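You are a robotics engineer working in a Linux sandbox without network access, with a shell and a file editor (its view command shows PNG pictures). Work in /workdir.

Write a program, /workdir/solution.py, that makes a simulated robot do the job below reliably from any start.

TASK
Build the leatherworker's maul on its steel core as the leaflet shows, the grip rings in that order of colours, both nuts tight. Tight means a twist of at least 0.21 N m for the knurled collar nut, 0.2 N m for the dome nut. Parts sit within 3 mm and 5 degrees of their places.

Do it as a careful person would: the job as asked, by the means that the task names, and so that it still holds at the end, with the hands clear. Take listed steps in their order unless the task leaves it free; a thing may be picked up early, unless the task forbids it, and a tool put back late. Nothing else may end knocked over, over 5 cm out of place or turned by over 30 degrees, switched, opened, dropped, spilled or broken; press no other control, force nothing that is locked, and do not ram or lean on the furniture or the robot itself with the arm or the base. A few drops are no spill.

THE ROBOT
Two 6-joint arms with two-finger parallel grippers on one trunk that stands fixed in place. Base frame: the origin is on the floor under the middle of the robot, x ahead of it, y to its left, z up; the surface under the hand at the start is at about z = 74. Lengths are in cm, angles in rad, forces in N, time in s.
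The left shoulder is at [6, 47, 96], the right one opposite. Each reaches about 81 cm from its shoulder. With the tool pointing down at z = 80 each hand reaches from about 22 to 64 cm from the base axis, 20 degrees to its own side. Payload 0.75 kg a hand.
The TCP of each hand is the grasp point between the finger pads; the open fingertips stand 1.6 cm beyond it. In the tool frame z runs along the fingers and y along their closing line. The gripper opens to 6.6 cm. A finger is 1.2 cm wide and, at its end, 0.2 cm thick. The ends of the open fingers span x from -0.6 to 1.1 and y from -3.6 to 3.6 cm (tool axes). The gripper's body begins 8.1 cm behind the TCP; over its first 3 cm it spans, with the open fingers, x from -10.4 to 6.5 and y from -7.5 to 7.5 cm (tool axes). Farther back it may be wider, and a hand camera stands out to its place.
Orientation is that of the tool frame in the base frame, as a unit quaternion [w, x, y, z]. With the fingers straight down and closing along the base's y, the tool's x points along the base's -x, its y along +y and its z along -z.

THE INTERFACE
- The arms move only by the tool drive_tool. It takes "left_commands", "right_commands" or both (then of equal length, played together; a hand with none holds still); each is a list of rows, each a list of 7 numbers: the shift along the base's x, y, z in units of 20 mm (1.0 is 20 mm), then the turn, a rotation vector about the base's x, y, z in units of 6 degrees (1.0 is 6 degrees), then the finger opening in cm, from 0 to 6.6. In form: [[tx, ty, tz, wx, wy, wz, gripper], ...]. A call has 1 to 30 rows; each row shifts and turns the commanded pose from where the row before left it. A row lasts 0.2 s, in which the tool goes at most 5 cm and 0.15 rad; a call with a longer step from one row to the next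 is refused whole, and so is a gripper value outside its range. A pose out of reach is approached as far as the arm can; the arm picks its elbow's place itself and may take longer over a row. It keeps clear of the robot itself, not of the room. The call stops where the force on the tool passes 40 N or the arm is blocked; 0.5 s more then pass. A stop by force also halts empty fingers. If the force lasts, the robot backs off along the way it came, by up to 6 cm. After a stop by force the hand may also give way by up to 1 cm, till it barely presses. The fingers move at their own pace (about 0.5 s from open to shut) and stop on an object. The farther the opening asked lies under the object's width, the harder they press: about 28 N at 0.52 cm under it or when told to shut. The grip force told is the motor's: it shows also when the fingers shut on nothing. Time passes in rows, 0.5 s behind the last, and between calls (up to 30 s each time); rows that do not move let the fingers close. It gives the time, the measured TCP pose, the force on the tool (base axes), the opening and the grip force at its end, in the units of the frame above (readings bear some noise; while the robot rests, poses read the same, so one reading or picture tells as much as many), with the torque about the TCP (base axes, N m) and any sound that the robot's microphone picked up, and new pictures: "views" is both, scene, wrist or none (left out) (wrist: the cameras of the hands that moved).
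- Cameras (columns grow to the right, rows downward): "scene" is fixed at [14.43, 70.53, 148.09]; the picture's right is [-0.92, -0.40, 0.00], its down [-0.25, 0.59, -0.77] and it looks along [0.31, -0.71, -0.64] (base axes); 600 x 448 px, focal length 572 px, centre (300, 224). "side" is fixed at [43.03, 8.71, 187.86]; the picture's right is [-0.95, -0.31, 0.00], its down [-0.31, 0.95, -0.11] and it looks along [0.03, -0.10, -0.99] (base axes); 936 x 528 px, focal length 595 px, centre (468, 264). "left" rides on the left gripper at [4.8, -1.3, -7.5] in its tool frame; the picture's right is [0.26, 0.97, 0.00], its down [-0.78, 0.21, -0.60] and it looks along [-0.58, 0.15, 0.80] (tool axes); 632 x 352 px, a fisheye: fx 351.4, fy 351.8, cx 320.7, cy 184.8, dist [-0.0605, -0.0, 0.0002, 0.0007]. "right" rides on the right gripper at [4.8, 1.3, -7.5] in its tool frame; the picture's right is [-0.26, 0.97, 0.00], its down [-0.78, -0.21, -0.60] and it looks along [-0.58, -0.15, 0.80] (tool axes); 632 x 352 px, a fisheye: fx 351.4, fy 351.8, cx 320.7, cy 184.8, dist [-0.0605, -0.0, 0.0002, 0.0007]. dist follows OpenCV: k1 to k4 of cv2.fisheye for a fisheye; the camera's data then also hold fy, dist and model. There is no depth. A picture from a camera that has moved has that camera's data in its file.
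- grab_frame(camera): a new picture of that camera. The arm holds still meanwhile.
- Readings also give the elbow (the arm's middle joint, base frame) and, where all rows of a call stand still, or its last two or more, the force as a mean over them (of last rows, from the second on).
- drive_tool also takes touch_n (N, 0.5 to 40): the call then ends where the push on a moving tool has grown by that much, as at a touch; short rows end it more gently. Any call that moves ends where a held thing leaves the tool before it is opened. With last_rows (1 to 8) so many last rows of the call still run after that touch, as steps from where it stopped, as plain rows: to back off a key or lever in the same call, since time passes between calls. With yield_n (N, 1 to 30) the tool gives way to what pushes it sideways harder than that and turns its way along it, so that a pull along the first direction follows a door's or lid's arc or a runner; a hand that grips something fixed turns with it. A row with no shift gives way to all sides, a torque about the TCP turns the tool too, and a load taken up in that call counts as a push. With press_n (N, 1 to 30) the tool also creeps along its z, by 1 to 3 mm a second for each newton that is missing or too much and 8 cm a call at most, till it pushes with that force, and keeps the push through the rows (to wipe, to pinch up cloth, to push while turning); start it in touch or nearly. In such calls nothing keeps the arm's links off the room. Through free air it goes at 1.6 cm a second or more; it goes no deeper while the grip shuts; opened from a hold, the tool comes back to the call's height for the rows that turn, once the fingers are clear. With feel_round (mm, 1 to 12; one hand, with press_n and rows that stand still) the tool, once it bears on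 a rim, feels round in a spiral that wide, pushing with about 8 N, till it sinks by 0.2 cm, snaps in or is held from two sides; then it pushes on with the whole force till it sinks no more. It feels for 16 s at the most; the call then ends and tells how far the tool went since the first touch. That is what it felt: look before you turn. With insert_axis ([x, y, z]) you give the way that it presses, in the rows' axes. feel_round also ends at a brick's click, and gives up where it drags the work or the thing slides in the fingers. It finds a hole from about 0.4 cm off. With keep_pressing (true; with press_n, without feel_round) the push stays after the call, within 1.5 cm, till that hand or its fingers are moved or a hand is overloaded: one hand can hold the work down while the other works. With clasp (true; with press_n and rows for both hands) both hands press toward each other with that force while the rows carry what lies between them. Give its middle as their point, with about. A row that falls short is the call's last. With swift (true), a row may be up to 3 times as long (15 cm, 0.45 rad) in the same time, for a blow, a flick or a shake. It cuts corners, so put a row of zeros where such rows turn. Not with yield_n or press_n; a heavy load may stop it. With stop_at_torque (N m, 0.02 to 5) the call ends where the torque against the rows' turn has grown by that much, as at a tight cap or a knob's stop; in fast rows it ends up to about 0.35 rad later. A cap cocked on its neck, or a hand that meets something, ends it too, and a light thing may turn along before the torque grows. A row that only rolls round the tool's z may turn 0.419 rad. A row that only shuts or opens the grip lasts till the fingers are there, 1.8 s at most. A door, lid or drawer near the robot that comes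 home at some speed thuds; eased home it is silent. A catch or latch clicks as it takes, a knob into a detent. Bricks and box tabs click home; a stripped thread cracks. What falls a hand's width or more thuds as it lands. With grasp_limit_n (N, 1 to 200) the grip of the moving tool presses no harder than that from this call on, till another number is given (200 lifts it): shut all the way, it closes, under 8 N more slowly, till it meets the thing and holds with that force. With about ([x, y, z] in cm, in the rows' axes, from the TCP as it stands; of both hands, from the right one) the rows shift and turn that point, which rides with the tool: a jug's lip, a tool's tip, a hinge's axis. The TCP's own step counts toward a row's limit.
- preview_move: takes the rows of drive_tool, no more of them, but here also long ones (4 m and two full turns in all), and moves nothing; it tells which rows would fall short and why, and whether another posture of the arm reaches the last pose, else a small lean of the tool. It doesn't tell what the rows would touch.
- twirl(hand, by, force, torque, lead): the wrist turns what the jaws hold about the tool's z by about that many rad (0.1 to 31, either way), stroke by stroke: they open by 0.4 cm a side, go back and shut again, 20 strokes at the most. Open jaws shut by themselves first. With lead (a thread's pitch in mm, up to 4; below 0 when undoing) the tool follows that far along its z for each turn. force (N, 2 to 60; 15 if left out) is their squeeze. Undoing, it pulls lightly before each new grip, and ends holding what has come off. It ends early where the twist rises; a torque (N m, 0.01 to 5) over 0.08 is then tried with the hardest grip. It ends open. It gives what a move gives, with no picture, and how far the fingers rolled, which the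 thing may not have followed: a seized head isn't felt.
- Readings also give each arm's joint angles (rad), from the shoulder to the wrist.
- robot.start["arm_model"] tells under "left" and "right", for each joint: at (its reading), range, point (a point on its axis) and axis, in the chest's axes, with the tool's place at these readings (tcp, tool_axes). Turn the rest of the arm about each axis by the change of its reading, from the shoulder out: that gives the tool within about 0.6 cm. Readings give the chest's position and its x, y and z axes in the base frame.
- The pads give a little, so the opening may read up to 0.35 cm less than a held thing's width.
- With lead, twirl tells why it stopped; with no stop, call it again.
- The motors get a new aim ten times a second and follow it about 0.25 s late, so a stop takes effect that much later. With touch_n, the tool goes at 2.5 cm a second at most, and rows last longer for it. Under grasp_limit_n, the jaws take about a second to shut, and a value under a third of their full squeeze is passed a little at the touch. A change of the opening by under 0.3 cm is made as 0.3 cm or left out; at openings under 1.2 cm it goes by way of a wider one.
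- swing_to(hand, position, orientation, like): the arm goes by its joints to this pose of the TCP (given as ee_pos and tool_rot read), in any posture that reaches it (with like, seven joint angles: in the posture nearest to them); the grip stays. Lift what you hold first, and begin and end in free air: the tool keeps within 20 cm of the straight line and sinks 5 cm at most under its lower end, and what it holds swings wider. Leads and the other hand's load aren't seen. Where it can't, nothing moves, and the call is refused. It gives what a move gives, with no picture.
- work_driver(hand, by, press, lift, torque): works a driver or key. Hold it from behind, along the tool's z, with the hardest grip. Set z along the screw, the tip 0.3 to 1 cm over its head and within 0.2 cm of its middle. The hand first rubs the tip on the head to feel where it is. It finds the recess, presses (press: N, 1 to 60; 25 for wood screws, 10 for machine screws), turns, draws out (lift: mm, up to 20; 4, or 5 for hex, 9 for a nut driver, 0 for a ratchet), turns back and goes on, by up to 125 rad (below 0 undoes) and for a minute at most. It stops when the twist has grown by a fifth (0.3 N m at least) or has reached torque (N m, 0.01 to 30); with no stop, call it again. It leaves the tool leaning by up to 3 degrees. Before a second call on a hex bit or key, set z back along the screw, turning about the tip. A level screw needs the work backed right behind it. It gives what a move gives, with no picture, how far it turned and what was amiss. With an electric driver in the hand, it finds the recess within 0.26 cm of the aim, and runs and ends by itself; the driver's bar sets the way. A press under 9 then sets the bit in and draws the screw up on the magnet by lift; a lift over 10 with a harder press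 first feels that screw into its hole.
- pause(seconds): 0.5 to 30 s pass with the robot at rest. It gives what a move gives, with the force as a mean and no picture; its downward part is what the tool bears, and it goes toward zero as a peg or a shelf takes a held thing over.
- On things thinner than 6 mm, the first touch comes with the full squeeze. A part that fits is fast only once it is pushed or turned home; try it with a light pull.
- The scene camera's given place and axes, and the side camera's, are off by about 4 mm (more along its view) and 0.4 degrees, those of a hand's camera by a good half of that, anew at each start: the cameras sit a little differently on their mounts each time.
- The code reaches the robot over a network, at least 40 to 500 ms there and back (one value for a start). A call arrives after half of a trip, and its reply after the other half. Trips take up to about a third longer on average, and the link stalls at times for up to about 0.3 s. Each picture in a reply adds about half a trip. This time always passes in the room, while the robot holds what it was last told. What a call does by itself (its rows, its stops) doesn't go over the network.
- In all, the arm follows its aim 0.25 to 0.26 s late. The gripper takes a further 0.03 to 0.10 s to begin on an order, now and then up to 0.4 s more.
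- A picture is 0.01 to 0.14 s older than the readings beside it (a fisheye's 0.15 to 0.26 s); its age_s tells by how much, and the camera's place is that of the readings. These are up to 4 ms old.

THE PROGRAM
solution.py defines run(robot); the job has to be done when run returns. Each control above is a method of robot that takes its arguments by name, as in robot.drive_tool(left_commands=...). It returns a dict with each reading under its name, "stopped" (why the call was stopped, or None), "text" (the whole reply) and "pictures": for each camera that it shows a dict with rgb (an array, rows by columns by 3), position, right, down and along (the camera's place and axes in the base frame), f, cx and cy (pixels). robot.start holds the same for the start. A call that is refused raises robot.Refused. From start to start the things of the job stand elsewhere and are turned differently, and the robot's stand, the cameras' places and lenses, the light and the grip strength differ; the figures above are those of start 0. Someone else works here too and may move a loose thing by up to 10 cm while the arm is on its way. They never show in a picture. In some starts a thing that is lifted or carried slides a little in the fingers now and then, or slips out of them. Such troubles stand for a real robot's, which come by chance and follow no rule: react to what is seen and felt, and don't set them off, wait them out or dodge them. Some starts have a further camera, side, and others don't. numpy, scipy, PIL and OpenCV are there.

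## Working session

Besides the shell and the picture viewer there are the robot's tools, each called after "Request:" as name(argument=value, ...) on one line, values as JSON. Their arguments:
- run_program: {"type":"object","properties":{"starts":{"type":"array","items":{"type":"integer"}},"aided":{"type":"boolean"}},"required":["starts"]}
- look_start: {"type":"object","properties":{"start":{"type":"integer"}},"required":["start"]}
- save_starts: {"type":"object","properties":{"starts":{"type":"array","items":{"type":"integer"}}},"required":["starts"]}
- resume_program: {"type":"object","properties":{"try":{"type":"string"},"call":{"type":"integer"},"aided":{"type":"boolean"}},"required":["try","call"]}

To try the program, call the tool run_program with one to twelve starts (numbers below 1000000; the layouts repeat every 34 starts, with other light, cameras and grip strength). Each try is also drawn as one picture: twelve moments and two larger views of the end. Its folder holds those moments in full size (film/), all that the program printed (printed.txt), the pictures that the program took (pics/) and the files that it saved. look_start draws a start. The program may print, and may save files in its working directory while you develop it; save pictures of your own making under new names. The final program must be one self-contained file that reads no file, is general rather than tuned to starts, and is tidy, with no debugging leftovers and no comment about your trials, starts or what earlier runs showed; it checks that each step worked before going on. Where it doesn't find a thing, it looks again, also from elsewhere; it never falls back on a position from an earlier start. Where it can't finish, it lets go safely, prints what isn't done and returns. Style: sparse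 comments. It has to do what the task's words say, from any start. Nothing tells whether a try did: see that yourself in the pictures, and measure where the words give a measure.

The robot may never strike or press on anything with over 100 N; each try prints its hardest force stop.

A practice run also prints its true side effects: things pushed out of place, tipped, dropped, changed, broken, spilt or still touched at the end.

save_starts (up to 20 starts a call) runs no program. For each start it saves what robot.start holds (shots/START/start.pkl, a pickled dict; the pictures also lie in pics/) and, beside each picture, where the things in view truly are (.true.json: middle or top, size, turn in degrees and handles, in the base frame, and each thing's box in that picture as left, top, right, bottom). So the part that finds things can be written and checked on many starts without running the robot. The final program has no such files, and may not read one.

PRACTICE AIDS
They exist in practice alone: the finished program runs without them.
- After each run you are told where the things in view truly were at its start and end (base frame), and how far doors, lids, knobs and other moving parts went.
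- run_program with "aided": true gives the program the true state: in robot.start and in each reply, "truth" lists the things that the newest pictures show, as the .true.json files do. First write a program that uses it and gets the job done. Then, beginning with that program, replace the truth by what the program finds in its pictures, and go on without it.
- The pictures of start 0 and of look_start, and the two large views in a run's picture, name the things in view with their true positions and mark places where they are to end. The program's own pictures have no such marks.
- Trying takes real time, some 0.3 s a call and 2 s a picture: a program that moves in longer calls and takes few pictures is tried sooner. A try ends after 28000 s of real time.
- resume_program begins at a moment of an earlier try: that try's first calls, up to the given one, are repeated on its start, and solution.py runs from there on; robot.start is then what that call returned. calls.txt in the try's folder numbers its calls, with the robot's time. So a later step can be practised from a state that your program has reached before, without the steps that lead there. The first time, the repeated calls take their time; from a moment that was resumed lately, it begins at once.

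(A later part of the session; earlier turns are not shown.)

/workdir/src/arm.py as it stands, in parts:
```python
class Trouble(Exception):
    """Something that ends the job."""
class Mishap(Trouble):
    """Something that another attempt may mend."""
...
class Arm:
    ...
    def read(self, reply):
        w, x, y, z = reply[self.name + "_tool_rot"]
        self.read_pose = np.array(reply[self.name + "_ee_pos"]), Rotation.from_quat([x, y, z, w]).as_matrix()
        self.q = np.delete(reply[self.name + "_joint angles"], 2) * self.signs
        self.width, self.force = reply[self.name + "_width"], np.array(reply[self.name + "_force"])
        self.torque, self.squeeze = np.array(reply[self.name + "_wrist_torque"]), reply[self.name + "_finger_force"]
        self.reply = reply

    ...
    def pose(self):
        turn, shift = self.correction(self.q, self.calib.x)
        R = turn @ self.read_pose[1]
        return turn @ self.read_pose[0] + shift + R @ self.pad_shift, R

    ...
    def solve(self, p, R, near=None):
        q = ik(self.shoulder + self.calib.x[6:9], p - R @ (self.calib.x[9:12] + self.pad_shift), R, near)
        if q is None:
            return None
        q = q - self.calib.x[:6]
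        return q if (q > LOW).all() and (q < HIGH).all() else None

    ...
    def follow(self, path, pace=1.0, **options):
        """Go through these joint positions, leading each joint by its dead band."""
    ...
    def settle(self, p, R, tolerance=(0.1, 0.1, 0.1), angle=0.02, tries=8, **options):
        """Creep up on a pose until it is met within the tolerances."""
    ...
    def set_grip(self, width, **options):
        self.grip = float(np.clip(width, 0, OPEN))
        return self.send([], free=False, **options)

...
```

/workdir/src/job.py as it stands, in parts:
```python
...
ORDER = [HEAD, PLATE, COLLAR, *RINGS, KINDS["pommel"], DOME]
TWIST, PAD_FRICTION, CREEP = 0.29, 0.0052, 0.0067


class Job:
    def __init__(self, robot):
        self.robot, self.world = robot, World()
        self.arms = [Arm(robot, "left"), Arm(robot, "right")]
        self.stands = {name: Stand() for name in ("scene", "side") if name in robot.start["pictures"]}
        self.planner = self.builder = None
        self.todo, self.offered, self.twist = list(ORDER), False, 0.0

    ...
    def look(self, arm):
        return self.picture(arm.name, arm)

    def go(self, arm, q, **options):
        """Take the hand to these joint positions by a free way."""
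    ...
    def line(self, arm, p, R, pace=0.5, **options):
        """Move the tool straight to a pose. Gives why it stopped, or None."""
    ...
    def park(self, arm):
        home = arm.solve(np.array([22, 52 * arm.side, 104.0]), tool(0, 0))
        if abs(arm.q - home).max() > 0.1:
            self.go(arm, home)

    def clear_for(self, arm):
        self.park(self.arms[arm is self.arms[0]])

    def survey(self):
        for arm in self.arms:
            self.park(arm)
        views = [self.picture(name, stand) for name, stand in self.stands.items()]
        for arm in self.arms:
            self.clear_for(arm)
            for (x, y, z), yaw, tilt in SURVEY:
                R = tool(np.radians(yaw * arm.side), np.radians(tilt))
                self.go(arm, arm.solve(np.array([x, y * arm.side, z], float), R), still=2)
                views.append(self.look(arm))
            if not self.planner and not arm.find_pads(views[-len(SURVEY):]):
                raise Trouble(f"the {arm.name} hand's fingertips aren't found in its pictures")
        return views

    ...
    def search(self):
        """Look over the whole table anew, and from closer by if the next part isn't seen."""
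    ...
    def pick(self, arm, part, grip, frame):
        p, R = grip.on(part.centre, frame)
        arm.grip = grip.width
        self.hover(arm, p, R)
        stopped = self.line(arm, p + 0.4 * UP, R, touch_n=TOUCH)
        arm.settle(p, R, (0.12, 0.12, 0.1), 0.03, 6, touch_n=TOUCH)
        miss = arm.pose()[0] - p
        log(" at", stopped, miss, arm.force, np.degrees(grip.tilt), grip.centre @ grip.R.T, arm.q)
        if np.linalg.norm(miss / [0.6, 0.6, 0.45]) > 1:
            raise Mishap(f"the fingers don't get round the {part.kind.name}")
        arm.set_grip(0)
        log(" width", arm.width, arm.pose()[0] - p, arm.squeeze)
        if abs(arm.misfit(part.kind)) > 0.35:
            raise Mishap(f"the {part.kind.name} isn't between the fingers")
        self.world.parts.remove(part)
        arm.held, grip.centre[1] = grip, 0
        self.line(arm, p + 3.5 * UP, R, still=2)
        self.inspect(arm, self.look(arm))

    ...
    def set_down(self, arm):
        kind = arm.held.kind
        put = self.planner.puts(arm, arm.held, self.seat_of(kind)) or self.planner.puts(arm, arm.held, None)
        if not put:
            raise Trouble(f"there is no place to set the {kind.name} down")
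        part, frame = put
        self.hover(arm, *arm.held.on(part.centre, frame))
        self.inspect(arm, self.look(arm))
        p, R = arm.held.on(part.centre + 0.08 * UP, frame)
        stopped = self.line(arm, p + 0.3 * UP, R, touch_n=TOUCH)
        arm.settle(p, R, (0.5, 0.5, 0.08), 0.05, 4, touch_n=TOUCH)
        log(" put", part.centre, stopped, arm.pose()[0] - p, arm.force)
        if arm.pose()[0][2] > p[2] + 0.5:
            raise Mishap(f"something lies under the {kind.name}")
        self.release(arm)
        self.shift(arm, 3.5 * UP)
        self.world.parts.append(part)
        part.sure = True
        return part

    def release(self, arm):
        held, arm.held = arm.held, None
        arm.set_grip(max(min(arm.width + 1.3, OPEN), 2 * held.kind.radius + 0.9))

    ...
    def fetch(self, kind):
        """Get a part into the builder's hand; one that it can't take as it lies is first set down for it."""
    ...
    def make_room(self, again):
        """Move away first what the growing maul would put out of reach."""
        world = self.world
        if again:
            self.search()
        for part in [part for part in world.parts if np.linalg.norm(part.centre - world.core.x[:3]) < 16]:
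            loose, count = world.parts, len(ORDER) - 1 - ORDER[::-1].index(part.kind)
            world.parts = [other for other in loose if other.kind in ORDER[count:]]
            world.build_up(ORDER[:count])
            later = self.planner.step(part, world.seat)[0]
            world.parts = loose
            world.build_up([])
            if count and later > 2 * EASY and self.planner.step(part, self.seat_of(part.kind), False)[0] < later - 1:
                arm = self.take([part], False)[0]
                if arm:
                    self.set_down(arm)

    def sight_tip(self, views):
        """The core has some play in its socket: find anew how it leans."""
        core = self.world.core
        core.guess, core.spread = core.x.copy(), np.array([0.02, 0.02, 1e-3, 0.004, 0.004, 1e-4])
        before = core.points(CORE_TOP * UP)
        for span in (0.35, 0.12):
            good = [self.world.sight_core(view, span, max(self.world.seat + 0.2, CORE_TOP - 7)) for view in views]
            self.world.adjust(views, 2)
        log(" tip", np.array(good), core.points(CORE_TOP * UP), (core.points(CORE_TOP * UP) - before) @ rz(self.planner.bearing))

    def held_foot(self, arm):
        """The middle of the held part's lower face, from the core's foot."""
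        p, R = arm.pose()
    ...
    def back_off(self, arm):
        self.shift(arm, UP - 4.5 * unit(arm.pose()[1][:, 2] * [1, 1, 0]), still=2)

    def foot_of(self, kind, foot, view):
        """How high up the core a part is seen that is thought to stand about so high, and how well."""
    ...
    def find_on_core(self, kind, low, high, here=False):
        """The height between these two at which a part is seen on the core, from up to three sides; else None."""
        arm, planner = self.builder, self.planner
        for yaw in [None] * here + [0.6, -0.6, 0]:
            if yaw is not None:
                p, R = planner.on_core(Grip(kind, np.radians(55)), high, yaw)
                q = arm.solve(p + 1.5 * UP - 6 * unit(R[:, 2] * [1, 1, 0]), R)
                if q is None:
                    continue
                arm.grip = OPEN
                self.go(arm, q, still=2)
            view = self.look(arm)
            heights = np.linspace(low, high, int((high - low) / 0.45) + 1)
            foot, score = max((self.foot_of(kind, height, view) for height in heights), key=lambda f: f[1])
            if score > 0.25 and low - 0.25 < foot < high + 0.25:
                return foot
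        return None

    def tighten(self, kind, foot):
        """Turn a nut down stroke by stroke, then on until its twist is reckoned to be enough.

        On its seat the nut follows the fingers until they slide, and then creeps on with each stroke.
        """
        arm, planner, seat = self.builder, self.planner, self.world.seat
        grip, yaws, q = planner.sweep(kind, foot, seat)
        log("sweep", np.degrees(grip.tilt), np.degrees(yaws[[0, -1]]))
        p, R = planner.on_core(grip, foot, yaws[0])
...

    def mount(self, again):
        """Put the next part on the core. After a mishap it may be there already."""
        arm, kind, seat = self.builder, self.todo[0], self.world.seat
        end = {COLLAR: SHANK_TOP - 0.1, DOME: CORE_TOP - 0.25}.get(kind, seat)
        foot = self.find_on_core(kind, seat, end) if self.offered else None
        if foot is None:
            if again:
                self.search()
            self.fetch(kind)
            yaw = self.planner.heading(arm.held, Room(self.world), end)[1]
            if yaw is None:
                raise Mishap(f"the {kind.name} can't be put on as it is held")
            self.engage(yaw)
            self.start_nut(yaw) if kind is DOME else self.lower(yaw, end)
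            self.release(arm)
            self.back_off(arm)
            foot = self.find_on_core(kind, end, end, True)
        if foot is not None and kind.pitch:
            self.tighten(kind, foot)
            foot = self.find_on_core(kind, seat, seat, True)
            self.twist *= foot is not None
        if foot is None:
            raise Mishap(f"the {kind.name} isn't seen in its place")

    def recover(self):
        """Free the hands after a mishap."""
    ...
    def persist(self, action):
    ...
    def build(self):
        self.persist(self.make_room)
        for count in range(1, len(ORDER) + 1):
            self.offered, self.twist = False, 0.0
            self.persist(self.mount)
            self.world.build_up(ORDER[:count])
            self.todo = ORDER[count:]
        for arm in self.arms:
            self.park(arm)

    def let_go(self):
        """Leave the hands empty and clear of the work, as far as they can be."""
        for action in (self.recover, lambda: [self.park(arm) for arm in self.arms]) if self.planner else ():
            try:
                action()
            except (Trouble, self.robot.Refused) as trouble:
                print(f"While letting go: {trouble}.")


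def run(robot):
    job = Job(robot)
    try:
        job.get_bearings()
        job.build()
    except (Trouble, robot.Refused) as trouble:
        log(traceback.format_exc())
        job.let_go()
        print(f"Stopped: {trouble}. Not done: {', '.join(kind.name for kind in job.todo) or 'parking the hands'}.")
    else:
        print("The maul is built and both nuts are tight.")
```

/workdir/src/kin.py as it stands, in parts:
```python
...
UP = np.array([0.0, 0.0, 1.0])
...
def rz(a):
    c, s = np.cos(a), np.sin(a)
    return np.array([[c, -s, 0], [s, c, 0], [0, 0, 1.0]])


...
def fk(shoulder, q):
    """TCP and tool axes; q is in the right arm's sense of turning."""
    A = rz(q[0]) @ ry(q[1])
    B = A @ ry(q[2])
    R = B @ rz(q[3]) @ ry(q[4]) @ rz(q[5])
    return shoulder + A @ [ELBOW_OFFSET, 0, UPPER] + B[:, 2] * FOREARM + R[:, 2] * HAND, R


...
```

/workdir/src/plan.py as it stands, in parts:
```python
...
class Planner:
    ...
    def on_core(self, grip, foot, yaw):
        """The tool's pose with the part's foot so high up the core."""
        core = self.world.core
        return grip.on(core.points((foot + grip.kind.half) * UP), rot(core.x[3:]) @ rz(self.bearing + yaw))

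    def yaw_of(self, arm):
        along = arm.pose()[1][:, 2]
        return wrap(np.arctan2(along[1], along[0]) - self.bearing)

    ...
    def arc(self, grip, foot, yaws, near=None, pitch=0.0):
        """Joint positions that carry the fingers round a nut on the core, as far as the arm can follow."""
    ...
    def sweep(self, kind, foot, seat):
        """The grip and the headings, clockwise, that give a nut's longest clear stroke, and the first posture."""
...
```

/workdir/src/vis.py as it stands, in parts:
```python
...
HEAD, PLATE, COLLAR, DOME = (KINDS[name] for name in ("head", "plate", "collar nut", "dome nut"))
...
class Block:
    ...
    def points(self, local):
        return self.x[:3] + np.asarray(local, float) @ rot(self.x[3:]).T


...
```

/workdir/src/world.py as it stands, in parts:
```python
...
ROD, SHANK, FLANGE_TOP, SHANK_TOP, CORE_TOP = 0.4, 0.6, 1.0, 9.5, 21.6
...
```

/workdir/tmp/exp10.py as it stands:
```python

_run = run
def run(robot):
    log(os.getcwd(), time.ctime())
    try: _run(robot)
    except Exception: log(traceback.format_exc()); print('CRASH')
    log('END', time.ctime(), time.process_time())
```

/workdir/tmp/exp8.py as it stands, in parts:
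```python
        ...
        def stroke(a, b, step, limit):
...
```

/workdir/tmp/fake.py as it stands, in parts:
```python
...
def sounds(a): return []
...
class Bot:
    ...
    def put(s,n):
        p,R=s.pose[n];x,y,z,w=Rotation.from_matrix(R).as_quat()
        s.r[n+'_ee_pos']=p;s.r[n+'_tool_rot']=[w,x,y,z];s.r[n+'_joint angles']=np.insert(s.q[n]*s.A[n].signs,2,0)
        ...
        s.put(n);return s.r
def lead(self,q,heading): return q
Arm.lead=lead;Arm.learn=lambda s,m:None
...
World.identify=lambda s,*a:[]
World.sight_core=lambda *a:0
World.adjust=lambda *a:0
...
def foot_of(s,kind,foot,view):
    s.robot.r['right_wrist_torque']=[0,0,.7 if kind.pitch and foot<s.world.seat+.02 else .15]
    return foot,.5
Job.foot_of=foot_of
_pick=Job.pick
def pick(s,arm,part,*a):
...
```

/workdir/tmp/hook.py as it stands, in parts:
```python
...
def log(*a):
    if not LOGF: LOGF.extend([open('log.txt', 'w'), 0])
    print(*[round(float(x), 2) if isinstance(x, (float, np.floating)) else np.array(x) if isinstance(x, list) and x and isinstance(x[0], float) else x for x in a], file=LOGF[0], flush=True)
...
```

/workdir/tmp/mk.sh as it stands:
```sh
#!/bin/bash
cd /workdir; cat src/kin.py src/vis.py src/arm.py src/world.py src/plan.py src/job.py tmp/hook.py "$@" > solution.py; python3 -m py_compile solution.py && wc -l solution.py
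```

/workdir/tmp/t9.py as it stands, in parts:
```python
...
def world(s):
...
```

```bash
cd /workdir; grep -v "^   \[" runs/021_start65/log.txt | cut -c1-260
```

```text
core [51.01 -8.53 96.8 ]
home True 3.08 23.9 [ 0.06 -0.03 -0.1 ] [([51.0, -8.5, 84.5], 0, -80.0), ([51.0, -8.5, 86.0], 0, -92.0)]
0 None 22.83 [0.15 0.14 0.13] [ 3.4  2.3 -4.2] 3.08 [([51.0, -8.4, 84.5], 1, -102.0), ([51.0, -8.3, 86.1], 1, -91.0)]
0 None 45.89 [0.08 0.1  0.09] [ 3.   2.  -6.1] 3.08 [([51.0, -8.4, 84.5], 0, -125.0), ([51.0, -8.4, 86.0], 0, -92.0)]
0 None 68.28 [0.06 0.03 0.04] [ 4.4  2.4 -6.2] 3.08 [([51.0, -8.5, 84.5], 0, -147.0), ([51.0, -8.5, 86.0], 0, -92.0)]
0 None 90.88 [0.1  0.09 0.08] [-3.1 -3.6 -1.6] 3.08 [([51.0, -8.5, 84.5], 0, -170.0), ([51.1, -8.5, 86.0], 0, -92.0)]
0 None 113.4 [0.15 0.13 0.15] [-0.6 -2.2 -2.4] 3.08 [([51.0, -8.5, 84.4], 0, 168.0), ([51.0, -8.5, 86.0], 0, -92.0)]
0 None 136.25 [0.17 0.19 0.13] [-1.5 -5.2 -2. ] 3.08 [([51.0, -8.5, 84.4], 0, 145.0), ([51.0, -8.5, 86.0], 0, -92.0)]
home True 3.08 24.1 [-0.07 -0.13 -0.05] [([51.0, -8.5, 84.4], 0, 145.0), ([51.0, -8.5, 86.0], 0, -92.0)]
  cut stopped in row 3 (right hand): the torque grew by the amount asked; the commanded pose is now the measured one [ 0.37  1.05  1.05 -1.79 -1.37  1.09] [ 1.06  1.04  1.05  1.76 -1.39 -1.06]
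1 stopped in row 3 (right hand): the torque grew by the amount asked; the commanded pose is now the measured one 1.82 [-0.17 -0.14 -0.11] [-7.  -2.3 -1. ] 3.08 [([51.0, -8.5, 84.4], 0, 144.0), ([51.0, -8.5, 86.0], 0, -91.0)]
home True 3.08 24.6 [-0.03  0.05  0.09] [([51.0, -8.5, 84.4], 0, 144.0), ([51.0, -8.5, 86.0], 0, -91.0)]
2 None 21.14 [0.15 0.09 0.17] [  4.6   2.6 -10.9] 3.08 [([51.2, -8.4, 84.5], 1, 122.0), ([51.2, -8.4, 86.1], 1, -92.0)]
2 None 43.94 [0.13 0.14 0.09] [  4.5   3.  -10.5] 3.08 [([51.1, -8.5, 84.5], 1, 100.0), ([51.1, -8.4, 86.1], 1, -92.0)]
2 None 66.68 [0.04 0.04 0.02] [  3.6   2.3 -10.3] 3.08 [([51.1, -8.6, 84.5], 1, 77.0), ([51.1, -8.6, 86.1], 1, -92.0)]
2 None 89.39 [0.13 0.04 0.06] [-2.6 -1.6 -3.8] 3.08 [([50.8, -8.6, 84.5], 1, 55.0), ([50.8, -8.6, 86.1], 1, -92.0)]
2 None 112.01 [0.16 0.19 0.17] [-2.5 -3.5 -4.2] 3.08 [([50.8, -8.6, 84.5], 1, 33.0), ([50.8, -8.6, 86.1], 1, -92.0)]
2 None 134.63 [0.18 0.2  0.19] [-2.9 -4.6 -5.2] 3.08 [([50.9, -8.5, 84.5], 1, 10.0), ([50.9, -8.6, 86.2], 1, -92.0)]
home True 3.12 23.7 [-0.02 -0.01 -0.16] [([51.0, -8.5, 84.4], 0, 11.0), ([51.0, -8.5, 86.0], 0, -91.0)]
slow 0 None 7.49 [0.01 0.09 0.18] [ 6.3  1.9 -7.9] 3.12 3.9 [([51.1, -8.4, 84.4], 0, 3.0), ([51.1, -8.4, 86.0], 0, -91.0)]
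slow 0 None 14.99 [0.05 0.14 0.17] [ 5.   1.9 -8. ] 3.12 7.7 [([51.0, -8.4, 84.4], 0, -4.0), ([51.0, -8.4, 86.0], 0, -91.0)]
slow 0 None 22.61 [-0.01  0.22  0.17] [ 4.2  1.2 -6.3] 3.12 11.6 [([51.0, -8.5, 84.4], 0, -12.0), ([51.0, -8.4, 86.0], 0, -91.0)]
home True 3.12 23.5 [-0.12 -0.05 -0.01] [([51.0, -8.5, 84.4], 0, -11.0), ([51.0, -8.5, 86.0], 0, -91.0)]
slow 1 None 7.53 [-0.04  0.12  0.16] [ 5.2  0.8 -6.2] 3.12 3.9 [([51.1, -8.4, 84.4], 0, -18.0), ([51.1, -8.4, 86.0], 0, -91.0)]
slow 1 None 15.12 [-0.06  0.21  0.18] [ 3.5 -0.4 -5. ] 3.12 7.7 [([51.1, -8.5, 84.4], 0, -26.0), ([51.1, -8.4, 86.0], 0, -91.0)]
slow 1 None 22.27 [-0.04  0.18  0.14] [ 3.6  0.3 -6.4] 3.12 11.6 [([51.1, -8.4, 84.4], 1, -33.0), ([51.1, -8.4, 86.1], 1, -91.0)]
home True 3.08 23.9 [-0.1  -0.1  -0.03] [([51.0, -8.5, 84.3], 0, -33.0), ([51.0, -8.5, 86.0], 0, -91.0)]
slow 2 None 7.86 [-0.13  0.21  0.22] [ 5.1  0.  -5.1] 3.08 3.8 [([51.1, -8.4, 84.4], 1, -40.0), ([51.1, -8.4, 86.1], 1, -91.0)]
slow 2 None 15.31 [0.01 0.22 0.17] [ 3.3 -0.6 -5.4] 3.08 7.7 [([51.1, -8.4, 84.4], 1, -48.0), ([51.1, -8.4, 86.0], 1, -91.0)]
slow 2 None 22.74 [0.   0.2  0.14] [ 3.3 -0.1 -4.3] 3.08 11.6 [([51.1, -8.3, 84.4], 1, -55.0), ([51.2, -8.3, 86.1], 1, -90.0)]
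home True 3.12 24.2 [0.12 0.1  0.03] [([51.0, -8.5, 84.3], 0, -55.0), ([51.0, -8.5, 86.0], 0, -90.0)]
slow 3 None 7.28 [-0.05  0.21  0.18] [ 4.5  1.5 -0.2] 3.12 3.9 [([51.2, -8.4, 84.4], 1, -62.0), ([51.2, -8.4, 86.1], 1, -90.0)]
slow 3 None 14.87 [0.   0.22 0.17] [ 2.8 -0.9  0.5] 3.12 7.7 [([51.1, -8.4, 84.4], 1, -70.0), ([51.1, -8.4, 86.1], 1, -90.0)]
slow 3 None 22.64 [-0.01  0.19  0.04] [ 1.9  1.  -1.6] 3.12 11.5 [([51.2, -8.3, 84.4], 1, -78.0), ([51.2, -8.3, 86.1], 1, -90.0)]
home True 3.08 24.2 [ 0.04 -0.06 -0.12] [([51.0, -8.6, 84.3], 0, -78.0), ([51.0, -8.6, 86.0], 0, -90.0)]
slow 4 None 7.9 [0.01 0.2  0.16] [4.3 0.8 0. ] 3.08 3.9 [([51.1, -8.4, 84.3], 0, -85.0), ([51.1, -8.4, 86.0], 0, -90.0)]
slow 4 None 15.42 [-0.01  0.32  0.11] [ 1.7 -0.4  0.1] 3.08 7.7 [([51.2, -8.4, 84.4], 1, -93.0), ([51.2, -8.3, 86.1], 1, -90.0)]
slow 4 None 23.02 [-0.02  0.29  0.14] [ 2.4 -1.1  0.4] 3.08 11.6 [([51.1, -8.4, 84.4], 1, -100.0), ([51.2, -8.3, 86.1], 1, -90.0)]
home True 3.08 24.7 [ 0.05 -0.01 -0.13] [([51.1, -8.5, 84.3], 0, -100.0), ([51.1, -8.5, 86.0], 0, -90.0)]
slow 5 None 7.78 [0.03 0.25 0.16] [4.  1.  0.2] 3.08 3.9 [([51.2, -8.4, 84.3], 1, -108.0), ([51.2, -8.4, 86.1], 1, -90.0)]
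slow 5 None 15.17 [-0.04  0.25  0.16] [ 2.5 -1.4  0.4] 3.08 7.7 [([51.2, -8.4, 84.4], 1, -115.0), ([51.3, -8.4, 86.1], 1, -90.0)]
slow 5 None 22.64 [0.12 0.18 0.24] [ 3.   0.2 -0.5] 3.08 11.6 [([51.2, -8.3, 84.4], 1, -123.0), ([51.2, -8.3, 86.1], 1, -91.0)]
home True 3.12 24.3 [ 0.05  0.06 -0.17] [([51.0, -8.5, 84.3], 0, -122.0), ([51.0, -8.5, 86.0], 0, -91.0)]
slow 6 None 7.91 [-0.1   0.17  0.28] [3.7 0.5 0.6] 3.12 3.9 [([51.2, -8.3, 84.4], 1, -124.0), ([51.3, -8.3, 86.1], 1, -91.0)]
slow 6 None 15.16 [-0.04  0.17  0.34] [ 4.4 -0.5  0.3] 3.08 7.7 [([51.2, -8.3, 84.4], 1, -127.0), ([51.3, -8.3, 86.1], 2, -92.0)]
slow 6 None 22.7 [0.01 0.14 0.3 ] [1.6 0.1 0.1] 3.08 11.6 [([51.2, -8.4, 84.4], 1, -129.0), ([51.3, -8.3, 86.1], 1, -92.0)]
home True 3.12 23.8 [ 0.05 -0.02 -0.16] [([51.0, -8.5, 84.3], 0, -129.0), ([51.0, -8.5, 86.0], 0, -92.0)]
slow 7 None 8.13 [-0.03  0.19  0.26] [ 2.  -0.1 -1. ] 3.12 3.8 [([51.2, -8.4, 84.4], 1, -130.0), ([51.3, -8.3, 86.1], 1, -92.0)]
slow 7 None 15.72 [0.   0.2  0.25] [ 3.4  0.7 -0.8] 3.08 7.7 [([51.2, -8.4, 84.4], 1, -130.0), ([51.3, -8.4, 86.1], 1, -92.0)]
slow 7 None 22.99 [0.05 0.14 0.27] [ 2.6  1.2 -2.2] 3.08 11.5 [([51.2, -8.4, 84.3], 1, -130.0), ([51.2, -8.4, 86.1], 1, -92.0)]
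```

```bash
cd /workdir; cp -r src src_bak_1450; python3 - <<'EOF'
s=open('src/job.py').read()
a=s.index('    def tighten(self, kind, foot):'); b=s.index('    def mount(self, again):')
new='''    def grasp_nut(self, nut):
        """Shut the fingers on a nut on the core, a little higher or lower where they meet something else."""
        arm, grip = self.builder, nut.grip
        for _ in range(4):
            p, R = self.planner.on_core(grip, nut.height(), nut.yaws[0])
            arm.settle(p, R, (0.1, 0.1, 0.1), 0.04, 4)
            log("  grasp", nut.foot, nut.lift, arm.pose()[0] - p, arm.reply["clock"])
            if np.linalg.norm(arm.pose()[0] - p) < 0.3:
                arm.set_grip(0)
                misfit = arm.misfit(grip.kind)
                if abs(misfit) < 0.25:
                    return
                log("  misfit", arm.width)
                nut.lift = np.clip(nut.lift + 0.1 * np.sign(misfit), -0.4, 0.4)
                arm.set_grip(grip.width)
        raise Mishap(f"the fingers don't get round the {grip.kind.name} on the core")

    def turn(self, nut, path):
        """Turn the nut along these joint positions. Gives the torque against the turn."""
        if self.builder.follow(path, 1.5, free=False):
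            raise Mishap(f"the turning of the {nut.grip.kind.name} is stopped")
        return self.builder.torque[2]

    def run_down(self, nut):
        """One stroke, leg by leg, as a nut that no longer follows would roll out of the fingers. Gives whether it resists."""
        arm, kind = self.builder, nut.grip.kind
        path = self.planner.arc(nut.grip, nut.height(), nut.yaws, arm.q, kind.pitch * (nut.foot > nut.seat))
        rises = []
        for k, idle in zip(range(1, len(path), LEG), nut.idle):
            torque = self.turn(nut, path[k:k + LEG])
            rises.append(round(float(torque - np.median(idle or [0])), 2))
            if arm.misfit(kind) < -0.25 or nut.foot < nut.seat + 0.35 and idle and torque > np.median(idle) + 0.08:
                log("    resists", rises, arm.width)
                return True
            idle += [torque] * (len(idle) < 9)
        log("    run", rises, arm.width, arm.force)
        return False

    def pull_tight(self, nut):
        """One short, slow stroke. Gives whether the nut resists all along."""
        arm, yaws = self.builder, np.linspace(nut.yaws[0], nut.yaws[LEG], 46)
        path = self.planner.arc(nut.grip, nut.height(), yaws, arm.q)
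        torques = [self.turn(nut, path[k:k + 15]) for k in range(1, len(path), 15)]
        log("    slow", np.array(torques) - np.median(nut.idle[0]), arm.width, arm.force, arm.squeeze, nut.twist, sounds(arm))
        return np.mean(torques) > np.median(nut.idle[0] or torques) + 0.06

    def tighten(self, nut):
        """Turn a nut down stroke by stroke, and on its seat until its twist is reckoned to be enough."""
        arm, planner, grip, kind = self.builder, self.planner, nut.grip, nut.grip.kind
        p, R = planner.on_core(grip, nut.height(), nut.yaws[0])
        arm.grip = grip.width
        self.go(arm, arm.solve(p - 4 * R[:, 2], R, nut.posture))
        self.line(arm, p, R, still=2)
        slow, unseen = 2 * (nut.twist > 0), 0
        for _ in range(int(9 / kind.pitch / np.ptp(nut.yaws)) + 30):
            if not slow:
                seen, score = self.foot_of(kind, nut.foot, self.look(arm))
                nut.foot += 0.3 * np.clip(seen - nut.foot, -0.2, 0.2) * (score > 0.25)
                unseen = (unseen + 1) * (score < 0.12)
                if unseen > 2:
                    raise Mishap(f"the {kind.name} isn't seen on the core")
            self.grasp_nut(nut)
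            start = planner.yaw_of(arm)
            if slow and self.pull_tight(nut):
                nut.slid(arm.squeeze)
                slow = 2
            else:
                slow = slow - 1 if slow else 2 * self.run_down(nut)
                nut.foot -= kind.pitch * (start - planner.yaw_of(arm)) / (2 * np.pi)
            arm.set_grip(grip.width)
            if nut.tight():
                return self.back_off(arm)
            back = nut.yaws[nut.yaws > planner.yaw_of(arm) + 0.05][::-1]
            if arm.follow(planner.arc(grip, nut.height(), back, arm.q), 2, still=2):
                raise Mishap(f"the hand catches on the {kind.name}")
        raise Trouble(f"the {kind.name} doesn't come tight")

'''
s=s[:a]+new+s[b:]
s=s.replace('''TWIST, PAD_FRICTION, CREEP = 0.29, 0.0052, 0.0067

''','''TWIST, PAD_FRICTION, LEG = 0.27, 0.0052, 3


class Nut:
    """A nut on the core: how the fingers turn it, the torque of its free run leg by leg, and its twist.

    On its seat it follows the fingers until they slide, and then creeps on by a share with each slow stroke.
    """

    def __init__(self, planner, kind, foot):
        self.foot, self.seat, self.lift, self.twist, self.strokes = foot, planner.world.seat, 0.0, 0.0, 0
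        self.grip, self.yaws, self.posture = planner.sweep(kind, foot, self.seat)
        self.idle = [[] for _ in self.yaws[1::LEG]]
        log("sweep", np.degrees(self.grip.tilt), np.degrees(self.yaws[[0, -1]]))

    def height(self):
        return max(self.foot, self.seat) + self.lift

    def slid(self, squeeze):
        kind = self.grip.kind
        self.foot, self.strokes = self.seat, self.strokes + 1
        self.twist = PAD_FRICTION * kind.radius * squeeze * (1 + (0.08 if kind is DOME else 0.04) * (self.strokes - 2))

    def tight(self):
        return self.strokes > 2 and self.twist >= TWIST

''')
s=s.replace('self.todo, self.offered, self.twist = list(ORDER), False, 0.0','self.todo, self.offered, self.nut = list(ORDER), False, None')
s=s.replace('self.offered, self.twist = False, 0.0','self.offered, self.nut = False, None')
s=s.replace('''            self.tighten(kind, foot)
            foot = self.find_on_core(kind, seat, seat, True)
            self.twist *= foot is not None
''','''            self.nut = self.nut or Nut(self.planner, kind, foot)
            self.nut.foot = foot
            self.tighten(self.nut)
            foot = self.find_on_core(kind, seat, seat, True)
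            self.nut.strokes *= foot is not None
''')
s=s.replace('slow, unseen = 2 * (nut.twist > 0), 0','slow, unseen = 2 * (nut.strokes > 0), 0')
open('src/job.py','w').write(s)
EOF
grep -h "^ tip" runs/017_start{34,38,43,5,55,60,41}/log.txt | cut -c1-22 | awk '{printf "%s %s %s | ", $2,$3,$4} NR%13==0{print ""}'; echo; grep -h " foot \(dome\|collar\)" runs/017_start{34,38,43,5,55,60,41}/log.txt | awk '{print $2, $(NF-1)}' | sort | uniq -c | awk '{printf "%s:%s×%s ", $2,$3,$1}'
```

```text
[0 0] [51.1 | [0.5 0.95] [51.1 | [1. 0.47] [51.1 | [0.95 0.93] [51.0 | [0.89 0.93] [50.9 | [0.64 0.55] [51. | [0.95 0.68] [50.9 | [0.44 0.68] [50.9 | [0.9 0.61] [50.9 | [0. 0.5] [50.96 | [0.81 0.65] [50.9 | [0.69 0.78] [50.9 | [0.75 0.59] [50.9 | 
[0 0] [50.97 | [0 0] [50.97 | [0 0] [51.27 | [1. 0.76] [51.2 | [0.87 0.48] [51.2 | [1. 0.57] [51.2 | [0.88 0.89] [51.3 | [0. 0.56] [51.2 | [0.9 0.75] [51.2 | [0.75 0.59] [51.1 | [0.48 0.87] [51.2 | [0.58 0.82] [51.2 | [0.65 0.49] [51.2 | 
[0.67 0.57] [51.2 | [0 0] [51.2 | [0 0] [51.2 | [0 0] [ | [0.91 1. ] | [0.79 1. ] | [0.86 0.79] [ | [0.92 0.74] [ | [1. 0.81] [ | [1. 0.05] [ | [0.95 0.57] [ | [1. 0.58] [ | [0.9 0.6] [ | 
[0.71 0.41] [ | [0.78 0.44] [ | [0 0] [ | [0 0] [ | [0 0] [51.13 | [1. 0.89] [51.0 | [0.85 0.35] [51.1 | [0.86 0.88] [51.2 | [0.59 0.53] [51.2 | [0.89 0.45] [51.1 | [0.93 0.67] [51.1 | [0.91 0.77] [51.1 | [0.73 0.6 ] | 
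[0.73 0.61] [51.1 | [0.85 0.27] [51.1 | [0.72 0.28] [51.1 | [0 0] [51.13 | [0 0] [51.13 | [0 0] [ | [1. 0.5] [ | [0.88 0.16] [ | [0 0] [56.15 | [1. 0.52] [56.1 | [1. 0.54] [56.1 | [0.88 0.82] [56.2 | [1. 0.38] [56.0 | 
[0.81 0.77] [56.0 | [0.8 0.48] [56.0 | [0.88 0.61] [56.0 | [0.73 0.63] [56.0 | 
collar:0.0×24 collar:0.01×13 collar:0.02×1 collar:0.03×1 collar:0.04×4 collar:0.05×4 collar:0.06×1 collar:0.15×1 collar:0.29×1 collar:0.31×5 collar:0.32×2 collar:0.33×4 collar:0.34×4 collar:0.35×6 collar:0.36×7 collar:0.37×10 collar:0.38×6 collar:0.39×5 collar:0.4×3 collar:0.41×6 collar:0.42×3 collar:0.43×6 collar:0.44×4 collar:0.45×9 collar:0.46×2 collar:0.47×3 collar:0.48×3 collar:0.49×6 collar:0.5×4 collar:0.51×9 collar:0.52×3 collar:0.53×4 collar:0.54×2 collar:0.55×6 collar:0.56×2 dome:0.15×1 dome:0.17×2 dome:0.18×4 dome:0.2×4 dome:0.21×4 dome:0.22×3 dome:0.23×4 dome:0.24×3 dome:0.25×7 dome:0.26×2 dome:0.27×1 dome:0.28×2 dome:0.29×7 dome:0.3×3 dome:0.31×7 dome:0.32×3 dome:0.33×1 dome:0.34×2 dome:0.37×2 dome:0.38×2 dome:0.39×1 dome:0.43×1 dome:0.44×1 dome:0.5×1 
```

```bash
cd /workdir; grep -v "      T" runs/017_start34/log.txt | grep -v "^   \[" | grep -B14 -A22 "something lies" | cut -c1-200 | head -70
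```

```text
 foot beige ring 16.4 [-0.02 -0.01  0.01] 0.43 [1.]
fetch brown ring [57.91 -1.59 75.75] [ 0. -0.  1.] left False 6.57 1542.4
locate brown ring left [ 0.02  0.07 -0.  ] 0.57 [1.]
fetch brown ring [57.94 -1.52 75.75] [ 0. -0.  1.] left False 6.45 1548.5
 at None [-0.01  0.09 -0.02] [ 2.6 -0.5  0. ] 50.0 [ 0.58  0.   -1.46] [-0.62  1.17  0.82 -0.92  0.58  1.27]
 width 3.06 [-0.05  0.09 -0.05] 32.8
 held [0.2  0.1  0.04] [ 0.84 -0.23 -1.  ] 0.37 [0.93] 3.06 45 -0.5
 held [-0.1  -0.08 -0.08] [ 0.03  0.37 -0.02] 0.56 [0.79] 3.07 9 0
 put [35.   -1.68 74.55] None [3.82 5.01 2.5 ] [ 0.2 -2.  -0.8]
MISHAP Traceback (most recent call last):
  File "solution.py", line 1487, in fetch
    self.set_down(arm)
    ~~~~~~~~~~~~~^^^^^
  File "solution.py", line 1443, in set_down
    raise Mishap(f"something lies under the {kind.name}")
<run_path>.Mishap: something lies under the brown ring

 held [0.1  0.07 0.05] [-0.21 -0.35  0.24] 0.52 [0.82] 3.06 9 0
 put [35.    2.32 74.55] None [-0.5   4.58  0.43] [-1.7  1.5  0.9]
  stock True brown ring [34.5   7.11 74.55] [-0. -0.  1.] 0.57
  stock True black ring [46.85 29.17 75.75] [0. 0. 1.] 0.54
  stock True pommel [ 38.43 -17.35  75.33] [-0.65 -0.03  0.76] 0.52
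  stock True dome nut [ 71.22 -34.33  75.05] [ 0.  0. -1.] 0.5
  stock False dome nut [47.56 43.02 75.31] [-0.91  0.4   0.03] 0.25
  stock False dome nut [45.92 48.9  75.31] [-0.02 -1.    0.01] 0.24
  stock False dome nut [57.25 41.86 75.05] [-0.  0.  1.] 0.2
  stock False dome nut [63.49 49.92 75.31] [-1.    0.   -0.01] 0.15
fetch brown ring [34.5   7.11 74.55] [-0. -0.  1.] right True 0.79 1703.8
locate brown ring right [-0.03  0.05 -0.  ] 0.45 [1.]
fetch brown ring [34.48  7.16 74.55] [0. 0. 1.] right True 0.79 1709.7
 at None [-0.04  0.02  0.01] [0.7 0.8 1.4] 30.0 [-0.07  0.   -1.56] [1.08 0.87 1.33 0.01 0.42 0.07]
 width 3.07 [-0.08  0.02 -0.03] 33.0
 held [ 0.01 -0.06  0.02] [ 0.19  0.58 -0.11] 0.54 [0.54] 3.07 9 0
 held [ 0.07  0.04 -0.02] [ 0.19 -3.56 -0.13] 0.6 [0.82] 3.06 9 0
 held [-0.01  0.02 -0.04] [-0.26 -0.17  0.13] 0.6 [0.81] 3.06 9 0
 tip [0.81 0.65] [50.96 -3.71 96.8 ] [ 0.    0.01 -0.  ]
 over False (0, 0) -10.0 [ 0.78  0.67  0.85 -0.05  1.15  0.21]
  sink [ 0.02 -0.06  0.42] [ 2.89  0.41 -0.5 ]
```

```bash
cd /workdir; python3 - <<'EOF'
s=open('src/job.py').read()
def rep(a,b):
    global s
    assert s.count(a)==1,a
    s=s.replace(a,b)
rep('''        if arm.pose()[0][2] > p[2] + 0.5:
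            raise Mishap(f"something lies under the {kind.name}")
        self.release(arm)
''','''        miss = arm.pose()[0] - p
        if miss[2] > 0.5 or np.linalg.norm(miss) > 1.5:
            raise Mishap(f"the {kind.name} doesn't get down to its place")
        part.centre[:2] += miss[:2]
        self.release(arm)
''')
rep('''(core.points(CORE_TOP * UP) - before) @ rz(self.planner.bearing))
''','''(core.points(CORE_TOP * UP) - before) @ rz(self.planner.bearing))
        if self.world.stack and self.world.seat < CORE_TOP - 3.5 and max(good) < 0.1:
            raise Mishap("the core isn't seen in its place")
''')
rep('''            if again:
                self.search()
            self.fetch(kind)
''','''            if again:
                self.check_last()
                self.search()
            self.fetch(kind)
''')
rep('''    def mount(self, again):
''','''    def check_last(self):
        for part in self.world.stack[-1:]:
            foot = self.world.seat - 2 * part.kind.half
            if self.find_on_core(part.kind, foot, foot) is None:
                raise Mishap(f"the {part.kind.name} is no longer seen in its place on the core")

    def mount(self, again):
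''')
rep('''        arm, planner = self.builder, self.planner
        for yaw in [None] * here''','''        arm, planner = self.builder, self.planner
        self.clear_for(arm)
        for yaw in [None] * here''')
rep('''        for action in (self.recover, lambda: [self.park(arm) for arm in self.arms]) if self.planner else ():
            try:
                action()
            except (Trouble, self.robot.Refused) as trouble:
                print(f"While letting go: {trouble}.")
''','''        for _ in range(3 if self.planner else 0):
            try:
                self.recover()
                return self.park_both()
            except (Trouble, self.robot.Refused) as trouble:
                print(f"While letting go: {trouble}.")
''')
rep('''            self.todo = ORDER[count:]
        for arm in self.arms:
            self.park(arm)
''','''            self.todo = ORDER[count:]
        self.persist(lambda again: self.park_both())
''')
rep('''    def survey(self):
        for arm in self.arms:
            self.park(arm)
''','''    def survey(self):
        self.park_both()
''')
rep('''    def clear_for(self, arm):''','''    def park_both(self):
        for arm in self.arms:
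            self.park(arm)

    def clear_for(self, arm):''')
rep('''    except (Trouble, robot.Refused) as trouble:
        log(traceback''','''    except Exception as trouble:
        log(traceback''')
open('src/job.py','w').write(s)
s=open('tmp/fake.py').read()
rep('''def lead(self,q,heading): return q''','''    class Refused(Exception): pass
    def swing_to(s,hand,position,orientation,like):
        n=hand;s.r=dict(s.r);s.r['clock']+=1.5;s.calls+=1
        s.q[n]=np.delete(like,2)*s.A[n].signs;s.pose[n]=fk(s.A[n].shoulder,s.q[n]);s.put(n);return s.r
def lead(self,q,heading): return q''')
rep('''World.sight_core=lambda *a:0''','''World.sight_core=lambda *a:1''')
rep('''    s.robot.r['right_wrist_torque']=[0,0,.7 if kind.pitch and foot<s.world.seat+.02 else .15]
''','')
rep('''_pick=Job.pick''','''_turn=Job.turn
def turn(s,nut,path):
    _turn(s,nut,path);return .3 if nut.foot<nut.seat+.02 else .15
Job.turn=turn
_pick=Job.pick''')
open('tmp/fake.py','w').write(s)
EOF
cat tmp/dbg.py | head -20; (timeout 500 python3 tmp/fake.py 9 5 > tmp/o1.txt 2>&1 &); timeout 500 python3 tmp/fake.py 26 7 2>&1 | cut -c1-200 | tail -30; sleep 5; cut -c1-200 tmp/o1.txt | tail -30
```

```text
import sys,pickle,json,glob,os,time
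sys.path.insert(0,'/workdir/tmp')
for f in ('kin','vis','arm','world','find','plan','job'):
    if os.path.exists(f'/workdir/src/{f}.py'): exec(compile(open(f'/workdir/src/{f}.py').read(),f'/workdir/src/{f}.py','exec'))
from mont import mont
from tab import things
rad=np.radians
np.set_printoptions(precision=2,suppress=True,linewidth=190)
def loadpic(f):
    p=json.load(open(f[:-4]+'.json'));p={k:(np.array(v) if isinstance(v,list) else v) for k,v in p.items()};p['rgb']=cv2.imread(f)[:,:,::-1].copy();return p
def dots(im,uv,col=(0,255,0),s=1,r=8):
    for u in np.reshape(uv,(-1,2)):
        if abs(u).max()<3000: cv2.circle(im,tuple(((u+.5)*s*16-8).astype(int).tolist()),r,col,-1,cv2.LINE_AA,4)
def draw(im,cam,kind,c,a,col=(0,255,0),s=1):
    P,n,b=outline(cam,kind,np.array(c,float),a); dots(im,cam.project(P),col,s,max(8,int(5*s)))
def tkinds(t):
    n=t['name']
    if 'ring' in n: return {3.0:['black ring'],3.2:['brown ring'],3.4:['red ring','beige ring']}.get(t['size'][0],[])
    return {'maul head':['head'],'head plate':['plate'],'brass pommel':['pommel'],'knurled collar nut':['collar nut'],'dome nut':['dome nut']}.get(n,[])
class Fake:
26 left 0 calls 823 pics 155 clock 1775 cpu 31
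7 left 0 calls 779 pics 143 clock 1643 cpu 59
9 left 0 calls 830 pics 153 clock 1774 cpu 52
5 left 0 calls 836 pics 153 clock 1774 cpu 16
```

```bash
cd /workdir; tmp/mk.sh tmp/exp10.py
```

```text
1916 solution.py
```

Request:
run_program(starts=[92,99])

```text
start 92: the program ran to its end; ended at 2195 s after 1327 calls; force stops 0; side effects: none; picture: runs/022_start92/film.png
truly, at the start (base frame, cm): maul head middle [33.9, 4.6, 76.8], turned -93.0 degrees; head plate middle [55.6, 4.0, 75.6], turned -101.0 degrees; leather grip ring middle [36.7, -30.4, 74.5], turned -173.0 degrees; leather grip ring middle [46.7, 28.8, 75.7], turned 31.0 degrees; leather grip ring middle [52.6, -13.6, 75.7], turned -66.0 degrees; leather grip ring middle [53.3, 31.3, 75.7], turned -62.0 degrees; leather grip ring middle [48.8, 22.0, 75.7], turned 54.0 degrees; leather grip ring middle [56.1, -22.9, 75.7], turned 156.0 degrees; leather grip ring middle [58.9, 31.8, 75.7], turned -15.0 degrees; leather grip ring middle [44.7, -28.4, 75.7], turned 163.0 degrees; leather grip ring middle [38.2, 15.9, 75.3], turned 132.0 degrees; brass pommel middle [42.9, -2.9, 75.6], turned 65.0 degrees; knurled collar nut middle [37.1, -13.0, 74.7], turned 63.0 degrees; dome nut middle [70.5, -32.6, 75.0], turned 26.0 degrees; maul core middle [51.0, -3.5, 86.0], turned -90.0 degrees; maul board middle [53.0, -3.5, 74.9], turned -90.0 degrees
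truly, at the end (base frame, cm): maul head middle [51.1, -3.5, 79.5], turned 125.0 degrees; head plate middle [51.0, -3.5, 83.2], turned 138.0 degrees; leather grip ring middle [51.0, -3.5, 85.5], turned -149.0 degrees; leather grip ring middle [51.0, -3.5, 93.2], turned -61.0 degrees; leather grip ring middle [51.0, -3.5, 87.7], turned -69.0 degrees; leather grip ring middle [51.0, -3.5, 91.0], turned -138.0 degrees; leather grip ring middle [51.0, -3.5, 89.9], turned -20.0 degrees; leather grip ring middle [51.0, -3.5, 88.8], turned 148.0 degrees; leather grip ring middle [51.0, -3.5, 92.1], turned -72.0 degrees; leather grip ring middle [51.0, -3.5, 86.6], turned 154.0 degrees; leather grip ring middle [51.0, -3.5, 94.3], turned -178.0 degrees; brass pommel middle [51.0, -3.5, 95.3], turned 15.0 degrees; knurled collar nut middle [51.0, -3.5, 84.3], turned 79.0 degrees; dome nut middle [51.0, -3.5, 96.8], turned 22.0 degrees; maul core middle [51.0, -3.5, 86.0], turned -92.0 degrees; maul board middle [53.0, -3.5, 74.9], turned -90.0 degrees
truly, parts that move: brown mailer right inner wall turns from 90 (shut) to 0 (open) degrees: 0 at the start, 0 to 0 on the way, 0 at the end
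While letting go: the right arm finds no free way.
While letting go: the right arm finds no free way.
While letting go: the right arm finds no free way.
Stopped: the right arm finds no free way. Not done: parking the hands.

start 99: the program ran to its end; ended at 1608 s after 1055 calls; force stops 0; side effects: none; picture: runs/022_start99/film.png
truly, at the start (base frame, cm): maul head middle [61.3, -5.0, 78.5], turned 104.0 degrees; head plate middle [48.9, -1.5, 75.6], turned -80.0 degrees; leather grip ring middle [42.0, -30.2, 75.7], turned -6.0 degrees; leather grip ring middle [40.5, 15.9, 75.7], turned -149.0 degrees; leather grip ring middle [66.9, -34.5, 75.7], turned 47.0 degrees; leather grip ring middle [57.7, 29.3, 75.7], turned -70.0 degrees; leather grip ring middle [56.4, 20.8, 75.7], turned 8.0 degrees; leather grip ring middle [46.8, -22.8, 75.7], turned -161.0 degrees; leather grip ring middle [57.7, 14.8, 75.7], turned -19.0 degrees; leather grip ring middle [44.7, -14.2, 75.7], turned -5.0 degrees; leather grip ring middle [41.3, 26.6, 75.7], turned -65.0 degrees; brass pommel middle [58.9, -15.6, 75.6], turned 108.0 degrees; knurled collar nut middle [41.0, -21.1, 75.9], turned -156.0 degrees; dome nut middle [64.7, -40.4, 76.2], turned -45.0 degrees; maul core middle [51.0, -8.5, 86.0], turned -90.0 degrees; maul board middle [53.0, -8.5, 74.9], turned -90.0 degrees
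truly, at the end (base frame, cm): maul head middle [51.1, -8.5, 79.5], turned 111.0 degrees; head plate middle [51.0, -8.5, 83.2], turned 7.0 degrees; leather grip ring middle [51.0, -8.5, 85.5], turned 9.0 degrees; leather grip ring middle [50.9, -8.5, 93.2], turned 165.0 degrees; leather grip ring middle [50.9, -8.5, 87.7], turned 34.0 degrees; leather grip ring middle [50.9, -8.5, 91.0], turned -139.0 degrees; leather grip ring middle [50.9, -8.5, 89.9], turned -59.0 degrees; leather grip ring middle [50.9, -8.5, 88.8], turned 155.0 degrees; leather grip ring middle [50.9, -8.5, 92.1], turned -70.0 degrees; leather grip ring middle [51.0, -8.5, 86.6], turned -35.0 degrees; leather grip ring middle [51.0, -8.5, 94.3], turned -121.0 degrees; brass pommel middle [51.0, -8.5, 95.3], turned 70.0 degrees; knurled collar nut middle [51.0, -8.5, 84.3], turned -139.0 degrees; dome nut middle [51.0, -8.5, 96.8], turned -44.0 degrees; balm tin middle [42.5, 59.6, 74.8], turned -85.0 degrees; brown mailer right inner wall middle [42.7, 69.2, 74.1], turned to 0.0 degrees (shut 90.0, open 0.0)
truly, parts that move: brown mailer right inner wall turns from 90 (shut) to 0 (open) degrees: 0 at the start, 0 to 0 on the way, 0 at the end
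The maul is built and both nuts are tight.
```

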